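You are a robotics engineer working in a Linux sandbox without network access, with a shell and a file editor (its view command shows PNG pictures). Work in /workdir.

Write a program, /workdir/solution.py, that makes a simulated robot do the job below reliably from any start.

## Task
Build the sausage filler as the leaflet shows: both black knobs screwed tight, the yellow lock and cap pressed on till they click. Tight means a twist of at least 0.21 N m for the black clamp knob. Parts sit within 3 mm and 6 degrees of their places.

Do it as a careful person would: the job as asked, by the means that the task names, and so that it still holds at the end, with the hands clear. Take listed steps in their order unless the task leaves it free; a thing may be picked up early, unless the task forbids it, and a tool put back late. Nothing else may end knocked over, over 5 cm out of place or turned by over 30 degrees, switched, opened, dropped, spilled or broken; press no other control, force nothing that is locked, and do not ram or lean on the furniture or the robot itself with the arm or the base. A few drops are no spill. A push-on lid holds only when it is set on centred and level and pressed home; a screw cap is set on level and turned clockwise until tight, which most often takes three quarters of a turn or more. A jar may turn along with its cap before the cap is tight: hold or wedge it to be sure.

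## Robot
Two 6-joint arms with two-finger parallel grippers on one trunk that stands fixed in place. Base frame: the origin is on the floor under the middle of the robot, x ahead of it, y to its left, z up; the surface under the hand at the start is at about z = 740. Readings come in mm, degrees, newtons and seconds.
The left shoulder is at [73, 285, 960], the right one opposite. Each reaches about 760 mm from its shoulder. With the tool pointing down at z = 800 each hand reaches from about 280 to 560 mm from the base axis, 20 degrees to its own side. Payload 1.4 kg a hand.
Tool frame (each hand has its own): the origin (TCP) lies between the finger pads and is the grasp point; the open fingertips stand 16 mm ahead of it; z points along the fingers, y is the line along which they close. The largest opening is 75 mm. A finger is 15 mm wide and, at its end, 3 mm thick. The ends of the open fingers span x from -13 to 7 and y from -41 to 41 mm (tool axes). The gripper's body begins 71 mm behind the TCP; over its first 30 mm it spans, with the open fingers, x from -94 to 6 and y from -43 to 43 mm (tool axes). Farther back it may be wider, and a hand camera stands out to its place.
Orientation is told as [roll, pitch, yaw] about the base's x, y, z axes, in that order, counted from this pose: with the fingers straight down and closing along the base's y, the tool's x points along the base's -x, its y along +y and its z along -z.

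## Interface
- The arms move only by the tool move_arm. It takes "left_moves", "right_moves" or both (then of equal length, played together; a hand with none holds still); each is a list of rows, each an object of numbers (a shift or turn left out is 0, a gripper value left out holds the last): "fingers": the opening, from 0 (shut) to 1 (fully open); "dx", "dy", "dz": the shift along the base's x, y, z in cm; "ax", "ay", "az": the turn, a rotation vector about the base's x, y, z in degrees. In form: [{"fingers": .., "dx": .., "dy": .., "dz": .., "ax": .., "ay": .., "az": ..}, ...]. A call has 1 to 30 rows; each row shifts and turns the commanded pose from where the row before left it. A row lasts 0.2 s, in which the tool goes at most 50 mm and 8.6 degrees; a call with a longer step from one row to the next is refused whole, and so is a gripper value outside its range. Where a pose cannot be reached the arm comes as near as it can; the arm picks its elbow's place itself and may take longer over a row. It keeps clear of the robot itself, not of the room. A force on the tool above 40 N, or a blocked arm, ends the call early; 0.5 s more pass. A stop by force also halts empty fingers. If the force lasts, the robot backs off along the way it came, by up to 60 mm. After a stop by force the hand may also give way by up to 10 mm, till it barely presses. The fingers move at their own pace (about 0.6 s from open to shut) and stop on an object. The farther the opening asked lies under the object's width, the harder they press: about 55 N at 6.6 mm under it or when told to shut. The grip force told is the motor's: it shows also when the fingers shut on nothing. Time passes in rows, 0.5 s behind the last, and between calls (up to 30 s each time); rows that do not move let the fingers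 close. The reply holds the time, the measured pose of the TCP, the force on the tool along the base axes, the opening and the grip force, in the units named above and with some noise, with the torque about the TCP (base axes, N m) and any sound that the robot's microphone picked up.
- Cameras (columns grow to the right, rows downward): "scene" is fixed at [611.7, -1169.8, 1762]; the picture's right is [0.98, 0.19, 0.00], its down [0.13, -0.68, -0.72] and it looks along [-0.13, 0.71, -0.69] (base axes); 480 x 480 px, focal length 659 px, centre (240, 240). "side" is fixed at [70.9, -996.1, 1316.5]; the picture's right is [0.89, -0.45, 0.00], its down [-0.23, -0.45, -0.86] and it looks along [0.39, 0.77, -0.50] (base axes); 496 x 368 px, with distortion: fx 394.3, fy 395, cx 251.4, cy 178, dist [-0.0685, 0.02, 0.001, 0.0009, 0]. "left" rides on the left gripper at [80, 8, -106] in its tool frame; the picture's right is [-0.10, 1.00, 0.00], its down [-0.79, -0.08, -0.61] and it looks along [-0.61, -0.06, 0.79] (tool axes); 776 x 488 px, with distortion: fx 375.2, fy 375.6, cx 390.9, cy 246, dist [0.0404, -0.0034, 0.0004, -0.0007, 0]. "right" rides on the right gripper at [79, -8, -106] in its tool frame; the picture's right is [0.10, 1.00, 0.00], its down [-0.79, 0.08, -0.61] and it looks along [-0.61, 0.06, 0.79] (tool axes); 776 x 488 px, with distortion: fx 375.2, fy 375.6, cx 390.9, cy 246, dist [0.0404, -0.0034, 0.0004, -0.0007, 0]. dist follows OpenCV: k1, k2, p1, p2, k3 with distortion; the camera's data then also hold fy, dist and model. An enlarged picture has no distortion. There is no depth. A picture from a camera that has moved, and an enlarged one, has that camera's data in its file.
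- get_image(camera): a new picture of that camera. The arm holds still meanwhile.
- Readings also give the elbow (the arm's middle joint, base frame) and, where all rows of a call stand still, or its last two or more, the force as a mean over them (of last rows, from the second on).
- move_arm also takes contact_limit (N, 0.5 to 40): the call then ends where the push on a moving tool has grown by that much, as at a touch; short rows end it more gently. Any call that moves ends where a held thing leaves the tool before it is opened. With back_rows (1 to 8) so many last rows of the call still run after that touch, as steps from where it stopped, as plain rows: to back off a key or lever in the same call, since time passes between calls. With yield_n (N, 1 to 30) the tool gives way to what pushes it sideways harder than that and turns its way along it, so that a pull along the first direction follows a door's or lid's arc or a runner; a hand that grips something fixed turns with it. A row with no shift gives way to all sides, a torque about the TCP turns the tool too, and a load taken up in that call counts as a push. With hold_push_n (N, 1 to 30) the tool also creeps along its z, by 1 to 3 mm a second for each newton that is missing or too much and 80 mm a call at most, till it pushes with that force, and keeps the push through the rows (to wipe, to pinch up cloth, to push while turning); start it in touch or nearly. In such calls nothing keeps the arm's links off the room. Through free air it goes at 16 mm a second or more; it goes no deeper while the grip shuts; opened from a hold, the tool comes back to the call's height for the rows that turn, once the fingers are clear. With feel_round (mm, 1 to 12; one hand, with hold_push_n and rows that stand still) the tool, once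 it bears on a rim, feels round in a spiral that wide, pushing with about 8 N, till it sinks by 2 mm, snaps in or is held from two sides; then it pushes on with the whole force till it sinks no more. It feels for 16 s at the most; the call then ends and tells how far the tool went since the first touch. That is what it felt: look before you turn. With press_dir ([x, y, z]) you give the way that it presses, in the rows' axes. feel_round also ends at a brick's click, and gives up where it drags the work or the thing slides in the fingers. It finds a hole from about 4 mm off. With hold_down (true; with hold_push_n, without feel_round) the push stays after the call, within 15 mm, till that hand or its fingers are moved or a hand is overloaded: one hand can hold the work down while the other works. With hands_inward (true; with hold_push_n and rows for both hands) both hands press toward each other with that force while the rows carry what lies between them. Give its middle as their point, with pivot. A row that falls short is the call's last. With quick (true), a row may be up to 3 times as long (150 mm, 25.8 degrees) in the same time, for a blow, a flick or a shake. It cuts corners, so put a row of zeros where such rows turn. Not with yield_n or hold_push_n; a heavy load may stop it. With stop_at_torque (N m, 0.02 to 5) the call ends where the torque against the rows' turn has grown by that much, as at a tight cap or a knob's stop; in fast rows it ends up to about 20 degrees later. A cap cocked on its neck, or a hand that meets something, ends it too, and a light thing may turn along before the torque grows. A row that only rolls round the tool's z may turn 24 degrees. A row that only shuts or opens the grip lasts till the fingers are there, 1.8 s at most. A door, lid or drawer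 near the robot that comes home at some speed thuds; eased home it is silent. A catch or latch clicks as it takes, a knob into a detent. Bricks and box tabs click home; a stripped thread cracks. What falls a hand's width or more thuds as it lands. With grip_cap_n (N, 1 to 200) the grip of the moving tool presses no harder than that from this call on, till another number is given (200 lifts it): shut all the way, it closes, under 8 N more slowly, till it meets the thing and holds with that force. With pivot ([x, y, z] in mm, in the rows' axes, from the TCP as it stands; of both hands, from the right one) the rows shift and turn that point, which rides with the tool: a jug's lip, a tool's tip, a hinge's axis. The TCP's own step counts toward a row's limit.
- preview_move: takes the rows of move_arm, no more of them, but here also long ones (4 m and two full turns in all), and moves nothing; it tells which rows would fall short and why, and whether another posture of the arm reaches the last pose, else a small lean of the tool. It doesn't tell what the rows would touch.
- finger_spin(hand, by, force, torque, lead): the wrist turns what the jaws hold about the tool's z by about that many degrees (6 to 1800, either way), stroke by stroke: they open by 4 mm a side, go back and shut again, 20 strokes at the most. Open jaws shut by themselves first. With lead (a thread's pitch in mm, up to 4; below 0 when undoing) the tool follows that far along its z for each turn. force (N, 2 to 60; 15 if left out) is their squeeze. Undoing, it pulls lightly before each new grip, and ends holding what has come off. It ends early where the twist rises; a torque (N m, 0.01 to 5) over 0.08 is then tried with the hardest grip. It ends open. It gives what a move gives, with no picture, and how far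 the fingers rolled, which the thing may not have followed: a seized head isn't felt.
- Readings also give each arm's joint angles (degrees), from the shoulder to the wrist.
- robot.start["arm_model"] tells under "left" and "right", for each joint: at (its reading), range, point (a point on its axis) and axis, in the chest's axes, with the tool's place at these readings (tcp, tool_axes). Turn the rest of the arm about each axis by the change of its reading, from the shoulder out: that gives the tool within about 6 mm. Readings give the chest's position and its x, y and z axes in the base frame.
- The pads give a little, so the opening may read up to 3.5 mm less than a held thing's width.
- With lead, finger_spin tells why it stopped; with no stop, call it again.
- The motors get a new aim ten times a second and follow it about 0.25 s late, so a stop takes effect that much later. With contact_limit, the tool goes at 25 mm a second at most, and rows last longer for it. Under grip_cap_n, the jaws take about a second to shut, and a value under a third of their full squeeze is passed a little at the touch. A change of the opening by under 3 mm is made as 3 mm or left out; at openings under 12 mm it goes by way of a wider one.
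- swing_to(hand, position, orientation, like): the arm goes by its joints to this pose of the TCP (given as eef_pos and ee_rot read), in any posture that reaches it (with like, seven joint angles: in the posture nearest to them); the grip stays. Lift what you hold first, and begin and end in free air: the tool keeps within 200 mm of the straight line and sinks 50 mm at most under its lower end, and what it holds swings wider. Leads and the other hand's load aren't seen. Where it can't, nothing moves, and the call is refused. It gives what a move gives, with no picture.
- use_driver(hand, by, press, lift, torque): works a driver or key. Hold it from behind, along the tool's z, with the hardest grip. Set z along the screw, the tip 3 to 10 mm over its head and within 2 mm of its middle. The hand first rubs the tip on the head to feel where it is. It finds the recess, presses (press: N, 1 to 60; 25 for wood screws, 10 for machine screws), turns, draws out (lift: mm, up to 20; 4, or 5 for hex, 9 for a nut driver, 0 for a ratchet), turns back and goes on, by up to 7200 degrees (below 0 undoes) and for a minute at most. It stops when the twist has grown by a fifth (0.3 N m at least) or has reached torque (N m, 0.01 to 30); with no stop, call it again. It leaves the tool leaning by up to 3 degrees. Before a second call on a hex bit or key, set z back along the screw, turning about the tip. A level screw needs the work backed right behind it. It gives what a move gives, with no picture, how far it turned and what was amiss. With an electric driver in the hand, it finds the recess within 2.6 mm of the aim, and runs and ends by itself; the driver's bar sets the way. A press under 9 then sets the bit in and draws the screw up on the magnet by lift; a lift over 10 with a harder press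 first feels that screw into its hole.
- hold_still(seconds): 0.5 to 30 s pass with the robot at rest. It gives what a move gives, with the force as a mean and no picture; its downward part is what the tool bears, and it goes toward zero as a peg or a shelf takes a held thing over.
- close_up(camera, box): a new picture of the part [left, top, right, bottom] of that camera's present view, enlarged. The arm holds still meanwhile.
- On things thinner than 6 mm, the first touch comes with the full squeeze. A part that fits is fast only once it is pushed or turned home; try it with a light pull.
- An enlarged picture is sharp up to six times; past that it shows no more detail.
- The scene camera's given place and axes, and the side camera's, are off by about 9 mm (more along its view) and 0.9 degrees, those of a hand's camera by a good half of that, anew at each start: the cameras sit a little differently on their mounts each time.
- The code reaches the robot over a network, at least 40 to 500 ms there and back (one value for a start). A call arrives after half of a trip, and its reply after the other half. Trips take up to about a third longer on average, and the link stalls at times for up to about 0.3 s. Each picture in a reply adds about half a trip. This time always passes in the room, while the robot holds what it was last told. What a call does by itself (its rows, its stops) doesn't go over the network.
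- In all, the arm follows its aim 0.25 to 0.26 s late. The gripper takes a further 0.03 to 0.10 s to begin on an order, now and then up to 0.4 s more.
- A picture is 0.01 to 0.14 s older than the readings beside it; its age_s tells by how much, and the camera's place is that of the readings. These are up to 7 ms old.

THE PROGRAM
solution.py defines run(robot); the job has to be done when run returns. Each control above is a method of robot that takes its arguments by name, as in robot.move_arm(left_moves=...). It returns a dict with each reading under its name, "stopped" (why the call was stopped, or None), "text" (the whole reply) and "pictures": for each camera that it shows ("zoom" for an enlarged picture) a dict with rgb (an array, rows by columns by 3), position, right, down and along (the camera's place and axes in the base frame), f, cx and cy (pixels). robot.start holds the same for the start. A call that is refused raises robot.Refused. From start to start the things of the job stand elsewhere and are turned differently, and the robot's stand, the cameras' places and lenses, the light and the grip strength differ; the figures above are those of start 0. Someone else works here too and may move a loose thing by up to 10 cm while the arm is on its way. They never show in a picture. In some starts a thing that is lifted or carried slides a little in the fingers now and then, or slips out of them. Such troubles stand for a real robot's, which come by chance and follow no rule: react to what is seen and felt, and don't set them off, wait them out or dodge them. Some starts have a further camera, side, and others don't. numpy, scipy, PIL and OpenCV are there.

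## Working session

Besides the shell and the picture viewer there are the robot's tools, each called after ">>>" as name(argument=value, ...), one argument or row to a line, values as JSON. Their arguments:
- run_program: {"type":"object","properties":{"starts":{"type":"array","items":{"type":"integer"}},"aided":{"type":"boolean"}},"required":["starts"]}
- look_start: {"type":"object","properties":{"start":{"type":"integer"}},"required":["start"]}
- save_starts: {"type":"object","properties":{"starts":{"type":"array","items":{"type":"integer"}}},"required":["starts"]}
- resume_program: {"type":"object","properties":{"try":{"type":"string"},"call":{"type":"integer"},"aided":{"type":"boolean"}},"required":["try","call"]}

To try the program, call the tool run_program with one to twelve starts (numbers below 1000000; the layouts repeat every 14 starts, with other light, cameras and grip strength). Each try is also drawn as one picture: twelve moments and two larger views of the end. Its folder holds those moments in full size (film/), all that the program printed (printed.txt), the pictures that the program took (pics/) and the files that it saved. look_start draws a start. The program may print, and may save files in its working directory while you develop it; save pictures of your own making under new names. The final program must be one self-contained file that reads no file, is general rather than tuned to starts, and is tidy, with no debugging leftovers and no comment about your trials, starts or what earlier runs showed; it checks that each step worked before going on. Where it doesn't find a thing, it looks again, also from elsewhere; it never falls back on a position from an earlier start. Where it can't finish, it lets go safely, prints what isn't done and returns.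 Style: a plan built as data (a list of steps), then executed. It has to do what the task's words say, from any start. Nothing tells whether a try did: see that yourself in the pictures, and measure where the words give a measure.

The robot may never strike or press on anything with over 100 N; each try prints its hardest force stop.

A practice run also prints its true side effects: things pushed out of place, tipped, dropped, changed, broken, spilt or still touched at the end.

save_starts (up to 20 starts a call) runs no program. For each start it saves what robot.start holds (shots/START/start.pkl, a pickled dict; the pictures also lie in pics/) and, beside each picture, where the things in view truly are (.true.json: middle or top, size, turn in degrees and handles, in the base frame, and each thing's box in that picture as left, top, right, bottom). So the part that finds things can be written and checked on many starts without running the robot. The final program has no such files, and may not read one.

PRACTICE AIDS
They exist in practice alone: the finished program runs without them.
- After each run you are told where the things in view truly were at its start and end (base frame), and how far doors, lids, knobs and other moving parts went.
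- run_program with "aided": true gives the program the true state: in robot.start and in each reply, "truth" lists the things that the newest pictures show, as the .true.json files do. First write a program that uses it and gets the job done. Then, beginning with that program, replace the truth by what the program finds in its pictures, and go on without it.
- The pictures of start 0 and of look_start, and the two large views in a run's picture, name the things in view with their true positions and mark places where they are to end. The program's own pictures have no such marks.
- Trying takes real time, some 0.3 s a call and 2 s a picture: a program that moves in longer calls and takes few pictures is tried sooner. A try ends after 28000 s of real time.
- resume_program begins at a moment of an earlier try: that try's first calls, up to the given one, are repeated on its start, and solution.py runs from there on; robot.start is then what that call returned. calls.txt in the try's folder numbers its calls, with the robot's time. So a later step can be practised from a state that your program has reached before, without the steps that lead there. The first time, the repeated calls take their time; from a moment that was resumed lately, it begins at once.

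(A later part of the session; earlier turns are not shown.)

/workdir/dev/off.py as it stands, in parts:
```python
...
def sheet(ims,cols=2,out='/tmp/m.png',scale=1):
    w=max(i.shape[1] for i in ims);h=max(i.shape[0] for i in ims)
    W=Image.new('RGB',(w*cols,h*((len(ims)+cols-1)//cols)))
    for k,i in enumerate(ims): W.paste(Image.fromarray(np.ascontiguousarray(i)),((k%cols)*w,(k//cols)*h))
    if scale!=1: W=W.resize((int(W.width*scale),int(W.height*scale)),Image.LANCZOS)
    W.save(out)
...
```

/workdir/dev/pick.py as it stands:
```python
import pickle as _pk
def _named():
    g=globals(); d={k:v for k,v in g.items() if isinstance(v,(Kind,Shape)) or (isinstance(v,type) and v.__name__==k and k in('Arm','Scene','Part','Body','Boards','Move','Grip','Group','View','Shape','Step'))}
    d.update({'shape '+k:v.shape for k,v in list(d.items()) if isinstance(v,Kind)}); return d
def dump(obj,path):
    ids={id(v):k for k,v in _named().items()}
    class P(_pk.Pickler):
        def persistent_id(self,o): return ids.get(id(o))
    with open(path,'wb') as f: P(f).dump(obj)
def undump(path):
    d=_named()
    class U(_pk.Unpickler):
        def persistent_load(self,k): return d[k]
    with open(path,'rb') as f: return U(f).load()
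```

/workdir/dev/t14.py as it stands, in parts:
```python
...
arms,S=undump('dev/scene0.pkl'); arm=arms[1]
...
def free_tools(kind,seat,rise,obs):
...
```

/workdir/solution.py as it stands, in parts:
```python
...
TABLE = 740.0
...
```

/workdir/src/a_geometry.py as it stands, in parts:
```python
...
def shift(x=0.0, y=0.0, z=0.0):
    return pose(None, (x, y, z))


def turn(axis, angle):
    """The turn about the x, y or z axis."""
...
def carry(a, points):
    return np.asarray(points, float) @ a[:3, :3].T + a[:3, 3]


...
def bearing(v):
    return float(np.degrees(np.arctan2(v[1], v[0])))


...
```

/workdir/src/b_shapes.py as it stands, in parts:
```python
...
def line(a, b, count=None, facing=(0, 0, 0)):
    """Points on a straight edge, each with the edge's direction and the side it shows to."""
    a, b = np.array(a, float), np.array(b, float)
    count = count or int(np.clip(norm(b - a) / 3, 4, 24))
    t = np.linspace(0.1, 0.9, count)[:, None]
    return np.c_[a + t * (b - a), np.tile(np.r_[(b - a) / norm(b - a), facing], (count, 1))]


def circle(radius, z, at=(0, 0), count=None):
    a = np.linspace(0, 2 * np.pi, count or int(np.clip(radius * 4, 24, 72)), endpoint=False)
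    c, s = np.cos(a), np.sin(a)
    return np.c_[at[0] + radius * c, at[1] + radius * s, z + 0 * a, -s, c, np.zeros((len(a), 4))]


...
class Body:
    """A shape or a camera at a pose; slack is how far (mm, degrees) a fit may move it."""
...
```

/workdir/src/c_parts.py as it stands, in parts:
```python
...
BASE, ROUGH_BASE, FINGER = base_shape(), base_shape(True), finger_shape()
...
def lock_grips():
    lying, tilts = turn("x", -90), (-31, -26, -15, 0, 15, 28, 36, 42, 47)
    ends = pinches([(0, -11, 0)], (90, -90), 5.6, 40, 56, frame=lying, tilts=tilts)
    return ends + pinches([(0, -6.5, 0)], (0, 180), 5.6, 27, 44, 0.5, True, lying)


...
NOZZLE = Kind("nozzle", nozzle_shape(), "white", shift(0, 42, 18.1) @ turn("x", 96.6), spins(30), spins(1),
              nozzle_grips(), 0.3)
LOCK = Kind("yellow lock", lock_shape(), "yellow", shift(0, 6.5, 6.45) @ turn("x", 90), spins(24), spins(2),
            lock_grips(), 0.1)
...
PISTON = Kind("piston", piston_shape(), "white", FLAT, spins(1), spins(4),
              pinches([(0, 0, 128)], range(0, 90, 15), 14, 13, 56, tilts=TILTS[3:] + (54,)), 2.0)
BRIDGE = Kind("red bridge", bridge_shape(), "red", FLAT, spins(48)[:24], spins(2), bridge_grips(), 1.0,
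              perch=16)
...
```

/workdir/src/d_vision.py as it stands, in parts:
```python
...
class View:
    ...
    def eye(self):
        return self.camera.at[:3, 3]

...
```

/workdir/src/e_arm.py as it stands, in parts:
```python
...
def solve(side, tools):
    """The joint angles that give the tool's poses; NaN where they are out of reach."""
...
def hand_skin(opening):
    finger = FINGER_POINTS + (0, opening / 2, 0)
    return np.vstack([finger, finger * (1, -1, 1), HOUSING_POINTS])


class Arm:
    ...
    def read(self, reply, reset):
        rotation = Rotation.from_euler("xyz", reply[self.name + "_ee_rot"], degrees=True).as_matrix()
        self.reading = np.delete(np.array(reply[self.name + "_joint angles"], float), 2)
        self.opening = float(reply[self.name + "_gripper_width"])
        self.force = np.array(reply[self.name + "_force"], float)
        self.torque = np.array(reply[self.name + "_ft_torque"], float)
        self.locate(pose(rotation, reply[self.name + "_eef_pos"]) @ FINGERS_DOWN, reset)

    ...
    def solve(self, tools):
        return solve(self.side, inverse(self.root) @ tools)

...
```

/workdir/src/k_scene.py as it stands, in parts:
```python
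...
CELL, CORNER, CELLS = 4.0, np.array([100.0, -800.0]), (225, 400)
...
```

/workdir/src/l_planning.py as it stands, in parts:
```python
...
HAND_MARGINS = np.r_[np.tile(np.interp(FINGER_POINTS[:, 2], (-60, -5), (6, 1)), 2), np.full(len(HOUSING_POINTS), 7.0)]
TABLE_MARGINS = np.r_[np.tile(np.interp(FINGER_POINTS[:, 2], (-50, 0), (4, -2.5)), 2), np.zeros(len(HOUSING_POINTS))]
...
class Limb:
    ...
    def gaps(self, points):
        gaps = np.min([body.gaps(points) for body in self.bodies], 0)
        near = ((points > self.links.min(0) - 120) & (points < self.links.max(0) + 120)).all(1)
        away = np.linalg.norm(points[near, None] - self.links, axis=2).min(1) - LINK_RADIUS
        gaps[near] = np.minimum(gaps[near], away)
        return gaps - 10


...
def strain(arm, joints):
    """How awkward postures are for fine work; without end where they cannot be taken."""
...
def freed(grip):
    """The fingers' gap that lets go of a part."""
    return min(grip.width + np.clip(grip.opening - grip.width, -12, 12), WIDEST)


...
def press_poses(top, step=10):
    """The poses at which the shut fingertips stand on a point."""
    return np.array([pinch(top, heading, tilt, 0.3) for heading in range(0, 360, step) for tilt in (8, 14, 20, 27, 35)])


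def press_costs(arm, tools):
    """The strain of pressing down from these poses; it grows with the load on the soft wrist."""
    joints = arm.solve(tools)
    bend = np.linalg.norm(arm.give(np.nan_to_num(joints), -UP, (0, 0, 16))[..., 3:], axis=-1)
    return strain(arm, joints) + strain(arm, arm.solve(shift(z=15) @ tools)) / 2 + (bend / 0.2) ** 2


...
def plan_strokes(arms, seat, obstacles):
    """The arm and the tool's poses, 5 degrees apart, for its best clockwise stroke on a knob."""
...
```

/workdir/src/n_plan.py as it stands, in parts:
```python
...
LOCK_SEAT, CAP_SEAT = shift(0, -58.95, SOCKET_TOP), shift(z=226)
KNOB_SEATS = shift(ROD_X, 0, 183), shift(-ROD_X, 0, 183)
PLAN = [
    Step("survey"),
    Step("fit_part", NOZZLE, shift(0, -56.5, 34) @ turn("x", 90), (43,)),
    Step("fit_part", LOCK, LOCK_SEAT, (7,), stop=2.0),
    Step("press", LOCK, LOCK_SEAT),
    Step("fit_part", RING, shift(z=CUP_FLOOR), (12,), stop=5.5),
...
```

```bash
cd /workdir; cat > /tmp/t.py <<'E'
exec(open('dev/off.py').read())
B=Body(BASE,np.eye(4)); N=Body(NOZZLE.shape,PLAN[1].seat); seat=shift(z=2.5)@LOCK_SEAT
for g in LOCK.grips:
    if g.rough: continue
    for s in LOCK.symmetry:
        T=seat@s@g.tool; H=hand_skin(freed(g)); P=carry(T,H)
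        if T[2,2]>-0.2: continue
        G=[o.gaps(P)-HAND_MARGINS for o in (B,N)]+[P[:,2]-TABLE_MARGINS]
        print('head',round(bearing(-T[:,0])),'tilt',round(np.degrees(np.arcsin(-T[2,0]))),T[:3,3],' | '.join('%.1f at %s'%(x.min(),H[x.argmin()].round()) for x in G))
E
python3 /tmp/t.py
```

```text
head 90 tilt -75 [ -0.   -47.49  76.53] -25.7 at [-56.  26. -42.] | 9.8 at [-17.  26.   3.] | -5.8 at [-96.  26. -56.]
head -90 tilt -75 [ -0.   -70.41  76.53] 2.7 at [-11.  26.  10.] | -4.5 at [-57.  -7. -66.] | -5.8 at [-96.  26. -56.]
head 90 tilt -62 [ -0.   -47.51  78.56] -17.5 at [-64.  26. -42.] | 12.1 at [-11.  26.  10.] | 15.9 at [-96.  26. -56.]
head -90 tilt -62 [ -0.   -70.39  78.56] 3.6 at [-11.  26.  10.] | 8.6 at [-71.  -7. -66.] | 15.9 at [-96.  26. -56.]
head 90 tilt -54 [ -0.   -47.96  79.31] -10.2 at [-78.  26. -49.] | 12.6 at [-11.  26.  10.] | 30.3 at [-96.  26. -56.]
head -90 tilt -54 [ -0.   -69.94  79.31] 4.1 at [-11.  26.  10.] | 12.4 at [-71.   7. -66.] | 30.3 at [-96.  26. -56.]
head 90 tilt -48 [ -0.   -48.51  79.79] -7.4 at [-72.  26. -56.] | 13.0 at [-11.  26.  10.] | 41.6 at [-96.  26. -56.]
head -90 tilt -48 [ -0.   -69.39  79.79] 4.5 at [-11.  26.  10.] | 13.0 at [-11.  26.  10.] | 41.6 at [-96.  26. -56.]
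head 90 tilt -43 [ -0.   -49.1   80.18] -7.0 at [-78.  26. -49.] | 13.0 at [-5. 26. 16.] | 51.3 at [-96.  26. -56.]
head -90 tilt -43 [ -0.   -68.8   80.18] 4.5 at [-5. 26. 16.] | 13.0 at [-5. 26. 16.] | 51.3 at [-96.  26. -56.]
head -90 tilt 59 [ -0.   -48.36  72.37] -0.8 at [ 6. 26. 16.] | 7.5 at [ 6. 26. 16.] | 30.1 at [104. -25. -91.]
head 90 tilt 59 [ -0.   -69.54  72.37] -0.8 at [ 6. 26. 16.] | 7.5 at [ 6. 26. 16.] | 30.1 at [104. -25. -91.]
head -90 tilt 64 [  0.   -48.07  73.41] -0.0 at [ 6. 26. 16.] | 8.5 at [ 6. 26. 16.] | 19.8 at [104. -25. -91.]
head 90 tilt 64 [ -0.   -69.83  73.41] -0.0 at [ 6. 26. 16.] | 8.5 at [ 6. 26. 16.] | 19.8 at [104. -25. -91.]
head -90 tilt 75 [  0.   -47.85  73.14] -3.0 at [ 38.  -5. -96.] | 10.6 at [ 6. 26. 16.] | -3.8 at [104. -25. -91.]
head 90 tilt 75 [ -0.   -70.05  73.14] 2.1 at [ 6. 26. 16.] | 10.6 at [ 6. 26. 16.] | -3.8 at [104. -25. -91.]
```

```bash
cd /workdir; sed -i 's/ends = pinches(\[(0, -11, 0)\]/ends = pinches([(0, -12.5, 0)]/; s/(-31, -26, -15, 0, 15, 28, 36, 42, 47)/(-31, -26, 28, 36, 42, 47)/' src/c_parts.py; sed -i 's/return ends + pinches(\[(0, -6.5, 0)\], (0, 180), 5.6, 27, 44, 0.5, True, lying)/return (ends + pinches([(0, -10, 0)], (90, -90), 5.6, 40, 56, 0.2, True, lying)\n            + pinches([(0, -6.5, 0)], (0, 180), 5.6, 27, 44, 0.5, True, lying))/' src/c_parts.py;  python3 dev/t14.py | tail -13
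cat > dev/top.py <<'E'
def topview(S,arms=None,extra=(),scale=0.55,title=''):
    im=np.full((CELLS[1],CELLS[0],3),235,np.uint8); im[S.room<0]=(190,190,190); im[S.boards.away<0]=(200,170,110)
    im=cv2.resize(im,None,fx=CELL*scale,fy=CELL*scale,interpolation=cv2.INTER_NEAREST)
    px=lambda p:np.rint((np.asarray(p)[...,:2]-CORNER+2)*scale).astype(np.int32)
    C=dict(white=(255,255,255),yellow=(240,210,0),blue=(0,60,230),red=(200,0,0),black=(20,20,20))
    for b in (*S.rests.values(),S.base,*S.parts):
        col=C[b.kind.hue] if hasattr(b,'kind') else (170,40,40) if b is S.base else (200,170,110)
        h=cv2.convexHull(px(b.skin)); cv2.fillConvexPoly(im,h,col); cv2.polylines(im,[h],True,(0,0,0))
        if getattr(b,'kind',0) in (PISTON,): cv2.circle(im,tuple(px(b.middle).tolist()),3,(0,0,0),-1)
    cv2.line(im,*[tuple(px(carry(S.base.at,p)).tolist()) for p in ((0,0,0),(0,-150,0))],(0,0,0),2)
    for pts,col in extra: cv2.polylines(im,[px(pts)],False,col,1)
    for s in (1,-1):
        for r in (430,640): cv2.circle(im,tuple(px((60,300*s)).tolist()),int(r*scale),(0,160,0))
    im=np.ascontiguousarray(im.transpose(1,0,2)[::-1,::-1][int(130*scale):])
    cv2.putText(im,title,(4,14),0,.5,(0,0,0)); return im
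E
cat > /tmp/t.py <<'E'
exec(open('dev/off.py').read()); exec(open('dev/pick.py').read()); exec(open('dev/top.py').read())
sheet([topview(undump(f'dev/scene{k}.pkl')[1],scale=0.33,title=str(k)) for k in range(14)],3)
E
python3 /tmp/t.py
```

```text
640    5.6  4.4  3.8  2.9  2.2  1.9  1.8  1.9  2.2  2.9  3.8  4.4  5.6    .    .    .    .    .    .    .    .    .    .    .
lock 6 [((-90, -62), 1), ((-90, -54), 1), ((-90, -48), 1), ((-90, -43), 1), ((-90, 64), 1), ((90, 64), 1)]
     -180 -165 -150 -135 -120 -105  -90  -75  -60  -45  -30  -15    0   15   30   45   60   75   90  105  120  135  150  165
280      .    .    .    .    .    .    .    .    .  3.4  2.8  2.3  2.2  2.5  3.7  3.0  2.4    .  2.1  2.1  2.4  3.0  3.7  2.5
320    2.4    .    .    .    .    .    .    .  3.8  3.3  2.9  2.4  2.4  3.1  3.6  2.8  2.2  1.8  1.6  1.8  2.2  2.8  3.6  3.1
360    2.7  2.7    .    .    .    .    .    .  3.0  3.5  3.0  2.6  2.7  4.3  3.6  2.8  2.1  1.7  1.6  1.7  2.1  2.8  3.6  4.3
400    3.1  2.8  3.3  3.6    .    .  2.0  2.1  2.7  3.6  3.2  2.8  3.1  4.3  3.6  2.8  2.2  1.8  1.7  1.8  2.2  2.8  3.6  4.3
440    5.5  3.0  3.4  3.5  2.5  1.9  1.6  1.9  2.5  3.5  3.4  3.0  5.5  4.5  3.7  3.0  2.4  2.0  1.9  2.0  2.4  3.0  3.7  4.5
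480    5.9  3.4  3.6  3.5  2.5  1.8  1.6  1.8  2.5  3.5  3.6  3.4  5.9  4.6  3.9  3.2  2.6  2.3  2.1  2.3  2.6  3.2  3.9  4.6
520      .  3.9  3.9  3.5  2.6  1.9  1.7  1.9  2.6  3.5  3.9  3.9    .  4.9  4.2  3.5  2.9  2.6  2.5  2.6  2.9  3.5  4.2  4.9
560      .    .  4.3  3.7  2.8  2.1  1.9  2.1  2.8  3.7  4.3    .    .  5.4  4.5  3.9  3.4  3.0  2.9  3.0  3.4  3.9  4.5  5.4
600      .    .  4.7  3.9  3.0  2.4  2.2  2.4  3.0  3.9  4.7    .    .    .  5.0  4.4  3.9  3.6  3.5  3.6  3.9  4.4  5.0    .
640      .    .    .  4.3  3.4  2.7  2.5  2.7  3.4  4.3    .    .    .    .    .  5.2  4.6  4.2  4.1  4.2  4.6  5.2    .    .
```

View /tmp/m.png

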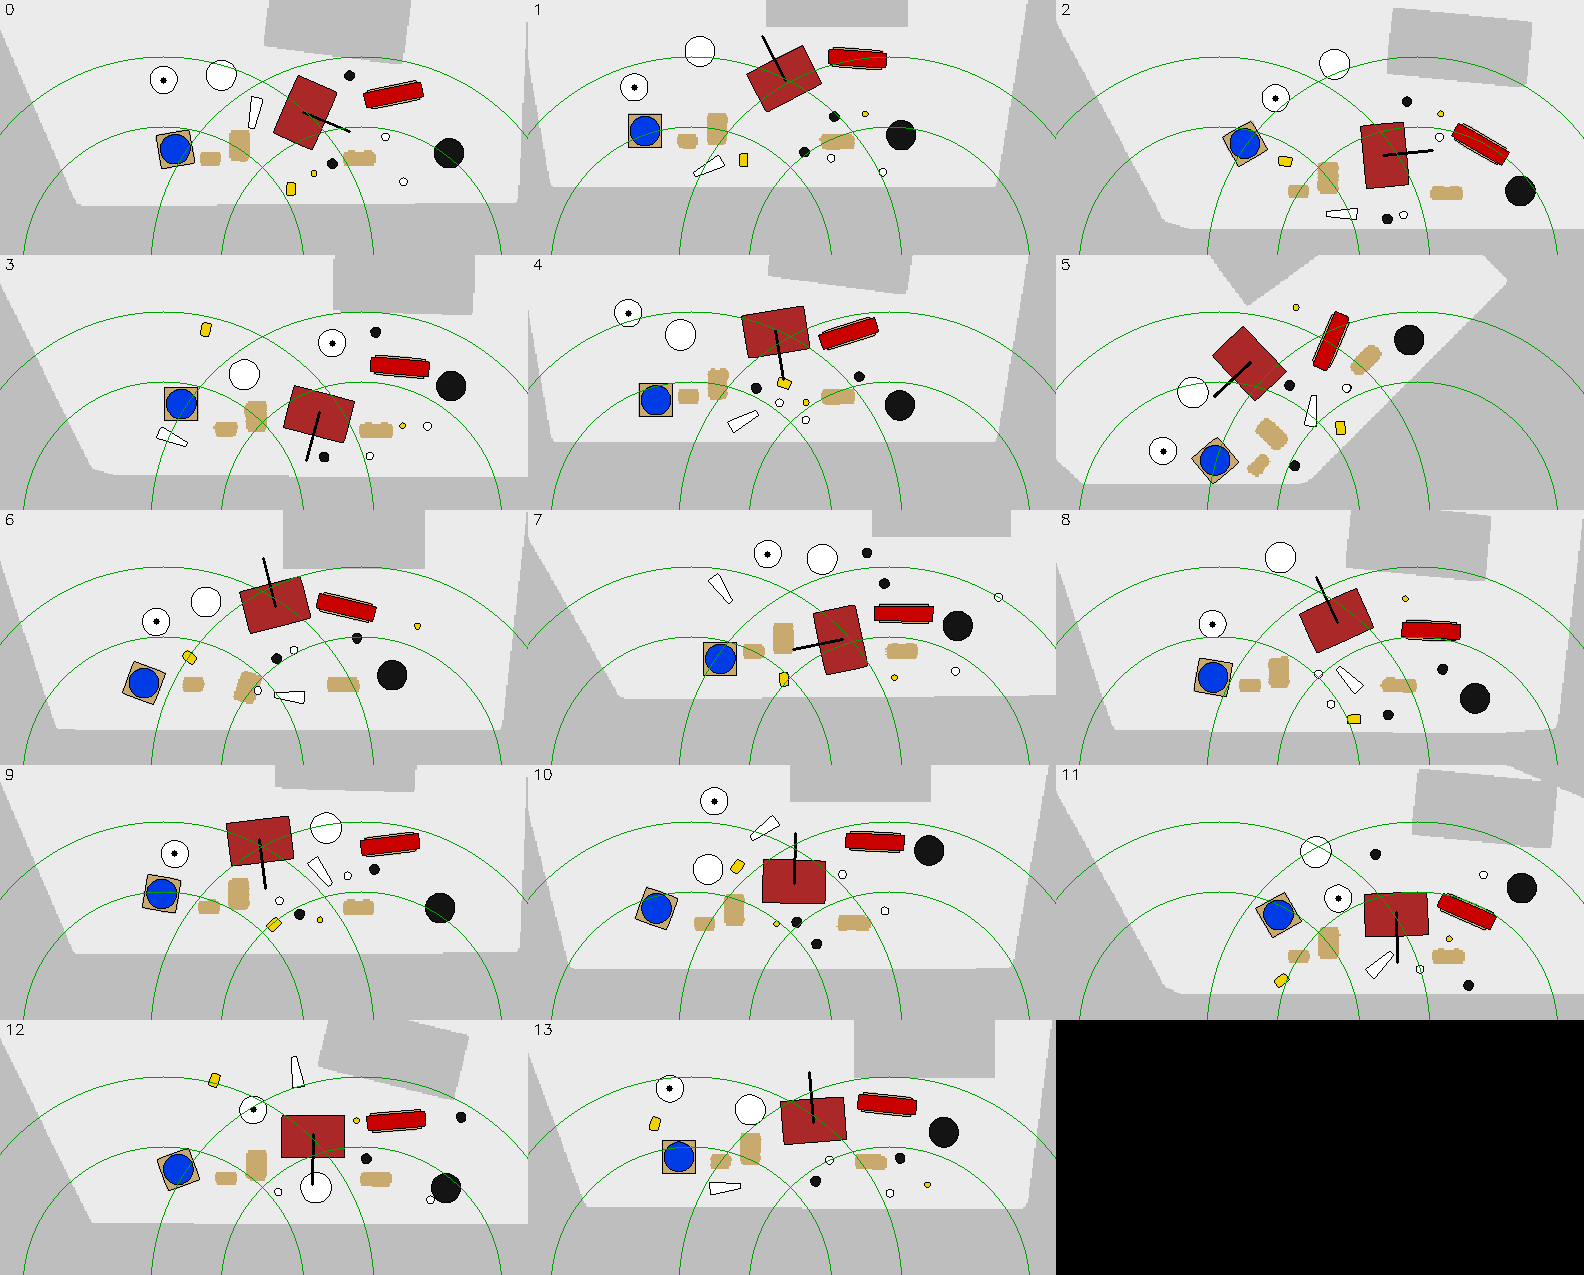

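```bash
cd /workdir; export OMP_NUM_THREADS=1 OPENBLAS_NUM_THREADS=1; sed -i 's/ends = pinches(\[(0, -12.5, 0)\]/ends = pinches([(0, -13, 0)]/' src/c_parts.py; cat > /tmp/t.py <<'E'
exec(open('dev/t14.py').read().split("B=Body")[0])
B=Body(BASE,np.eye(4)); body=lambda k:Body(PLAN[k].kind.shape,PLAN[k].seat)
print(len(free_tools(LOCK,shift(z=2.5)@LOCK_SEAT,21,[B,body(1)])))
def at_(r,yaw): return shift(*(arm.shoulder[:2]+r*np.array([np.cos(np.radians(25)),np.sin(np.radians(25))])),TABLE)@turn('z',25+yaw)
F=free_tools(BRIDGE,shift(z=2.5)@PLAN[7].seat,83,[B,body(5),body(6)]); print(len(F),sorted({round(np.degrees(np.arcsin(-T[2,0]))) for g,T in F}))
T=np.array([t for g,t in F]); c=np.array([g.cost for g,t in F])
P=press_poses((0,0,243)); L=press_poses((0,-59,80)); L=np.array([t for t in L if (B.gaps(carry(t,hand_skin(0)))-HAND_MARGINS).min()>0]); print(len(L))
for r in range(280,561,40):
    row=[]
    for yaw in range(0,91,15):
        at=at_(r,yaw); k=(strain(arm,arm.solve(at@T))+strain(arm,arm.solve(shift(z=83)@at@T)))/2+c
        row.append('%4.1f'%k.min())
    at=at_(r+72,0); obs=[Body(b.shape,at@b.at) for b in (B,body(5),body(6),body(7))]
    try: n=5*len(plan_strokes([arm],at@KNOB_SEATS[1],obs)[1])
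    except Setback: n=0
    at=at_(r-72,0); obs=[Body(b.shape,at@b.at) for b in (B,body(5),body(6),body(7))]
    try: n2=5*len(plan_strokes([arm],at@KNOB_SEATS[0],obs)[1])
    except Setback: n2=0
    print(r,'bridge',' '.join(row),'| cap %.1f'%press_costs(arm,at_(r,0)@P).min(),'| lock',' '.join('%.1f'%press_costs(arm,at_(r,y)@L).min() for y in (-90,-45,0,45,90)),'| stroke',n,n2)
E
python3 /tmp/t.py
```

```text
6
54 [-24, -12, 0, 10, 18, 26, 34, 41, 47]
90
280 bridge  0.6  0.6  0.7  0.8  1.0  1.2  1.5 | cap 1.2 | lock 1.5 1.4 0.8 0.8 0.7 | stroke 205 205
320 bridge  0.6  0.6  0.7  0.8  1.0  1.3  1.6 | cap 1.2 | lock 0.9 1.1 0.7 0.8 0.8 | stroke 205 205
360 bridge  0.6  0.6  0.7  0.9  1.1  1.5  inf | cap 1.3 | lock 0.7 0.9 0.8 1.0 1.0 | stroke 205 205
400 bridge  0.6  0.7  0.8  1.0  1.4  2.2  inf | cap 1.5 | lock 0.7 1.0 0.9 1.2 1.3 | stroke 205 205
440 bridge  0.8  0.8  1.0  1.3  1.8  3.4  inf | cap 3.0 | lock 0.8 1.1 1.2 1.7 1.9 | stroke 195 195
480 bridge  1.1  1.1  1.3  1.6  2.6  inf  inf | cap 4.2 | lock 1.0 1.3 1.6 2.5 3.8 | stroke 155 155
520 bridge  1.4  1.4  1.8  2.2  3.8  inf  inf | cap 9.5 | lock 1.3 1.7 2.4 6.3 7.4 | stroke 145 135
560 bridge  1.9  2.0  2.5  3.5  inf  inf  inf | cap inf | lock 1.9 2.3 6.3 inf 13.5 | stroke 125 85
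```

```bash
cd /workdir; for r in 018_start3 019_start3; do echo $r; python3 - <<E
import glob,json
for f in sorted(glob.glob('runs/$r/pics/*.true.json'))[:0]: print(f)
E
ls runs/$r/pics | head -4; grep -n "MOVED" runs/$r/log.txt; done; grep -c truth runs/019_start3/replies.txt; cat runs/019_start3/calls.txt | sed -n '50,66p' | cut -c1-150; sed -n '1,40p' runs/019_start3/log.txt | cut -c1-170
```

```text
018_start3
000_left.json
000_left.png
000_right.json
000_right.png
019_start3
000_left.json
000_left.png
000_right.json
000_right.png
0
50 107.5 s move_arm
51 107.8 s close_up
52 112.2 s move_arm
53 112.5 s close_up
54 118.6 s move_arm
55 121.7 s move_arm
56 153.1 s move_arm
57 157.4 s move_arm
58 157.7 s close_up
59 160.9 s move_arm
60 161.3 s close_up
61 163.5 s move_arm
62 166.0 s move_arm
63 167.2 s move_arm
64 168.5 s move_arm
65 173.4 s move_arm
66 179.7 s move_arm
   0    0.0 do survey None
   0    0.0  survey survey None
  55  121.7 #### checkpoint before step 1 cpu 46
  55  121.7 do fit_part nozzle
  55  121.7  fit_part fit_part nozzle
  55  121.7   fetch fit_part nozzle
  55  121.7    park nozzle . [ 337.  -156.9  776.5] 57
  55  121.7 SKIP the nozzle cannot be moved
  55  121.7 #### checkpoint before step 2 cpu 53
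  55  121.7 do fit_part yellow lock
  55  121.7  fit_part fit_part yellow lock
  55  121.7   fetch fit_part yellow lock
  55  121.7    park yellow lock . [ 334.6 -156.3  802.1] 21
  55  121.7 SKIP the yellow lock cannot be moved
  55  121.7 #### checkpoint before step 3 cpu 53
  55  121.7 do fit_part blue ring
  55  121.7  fit_part fit_part blue ring
  55  121.7   fetch fit_part blue ring
  55  121.7    take blue ring Move(left tilt 32->34 cost 3.8)
  57  157.4     travel left [  7.4  17.2 132.2  -1.4  86.1  -6.6] -> None q [  7.  17. 131.  -0.  86.  -7.] F [1. 1. 3.]
  58  157.4     sight left blue ring . 16 -> True sup 0.67/199 err [ 3.6  2.2 -1.7] on base est [-410.1  -76.8   14.3] true [-407.3  -74.6   16. ] tilt 0.7/0 yaw -6.5/-92
  59  160.9     glide left [415.  246.9 784.2] -> True miss [ 1.2 -0.9  0.1 -0.3 -0.  -0.1] F [ 0. -1.  3.]
  60  160.9     sight left blue ring . 5 -> True sup 0.64/381 err [ 3.6  2.1 -1.7] on base est [-409.9  -76.8   14.3] true [-407.3  -74.6   16. ] tilt 0.6/0 yaw -7.8/-92.
  61  163.5     settle left [415.  246.9 784.2] [0. 0. 0.] 2.00 2 -> None miss [-0.9 -1.  -0.3  0.1  0.3 -0.2] F [-5. -0.  3.]
  62  166.0     glide left [415.  246.9 768.2] 6 free=False -> True miss [ 0.7  0.3  0.4  0.  -0.1  0.1] F [1. 0. 3.]
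  62  166.0     settle left [415.  246.9 768.2] [0. 0. 0.] 2.20 2 False -> None miss [ 0.7  0.3  0.4  0.  -0.1  0.1] F [1. 0. 3.]
  63  167.2 SKIP the fingers missed the blue ring
  63  167.2 #### checkpoint before step 4 cpu 54
  63  167.2 do fit_part barrel
  63  167.2  fit_part fit_part barrel
  63  167.2   fetch fit_part barrel
  63  167.2    take barrel Move(right tilt 26->26 cost 2.5)
  66  179.7     travel right [35.3 57.6 42.1 56.  98.6 18.9] -> None q [36. 57. 43. 56. 99. 19.] F [-10.  -8.  -1.]
  67  179.7     sight right barrel . 16 -> False sup 0.07/226 err [-61.9  76.9  -1.4] on base est [-249.5   55.    53.6] true [-189.1  137.5   55. ] tilt 0.1/0 yaw -0.4/-
  67  179.7 SKIP the barrel is not where it was
  67  179.7 #### checkpoint before step 5 cpu 54
  67  179.7 do fit_part piston
  67  179.7  fit_part fit_part piston
  67  179.7   fetch fit_part piston
  67  179.7    take piston Move(right tilt 27->26 cost 2.6)
```

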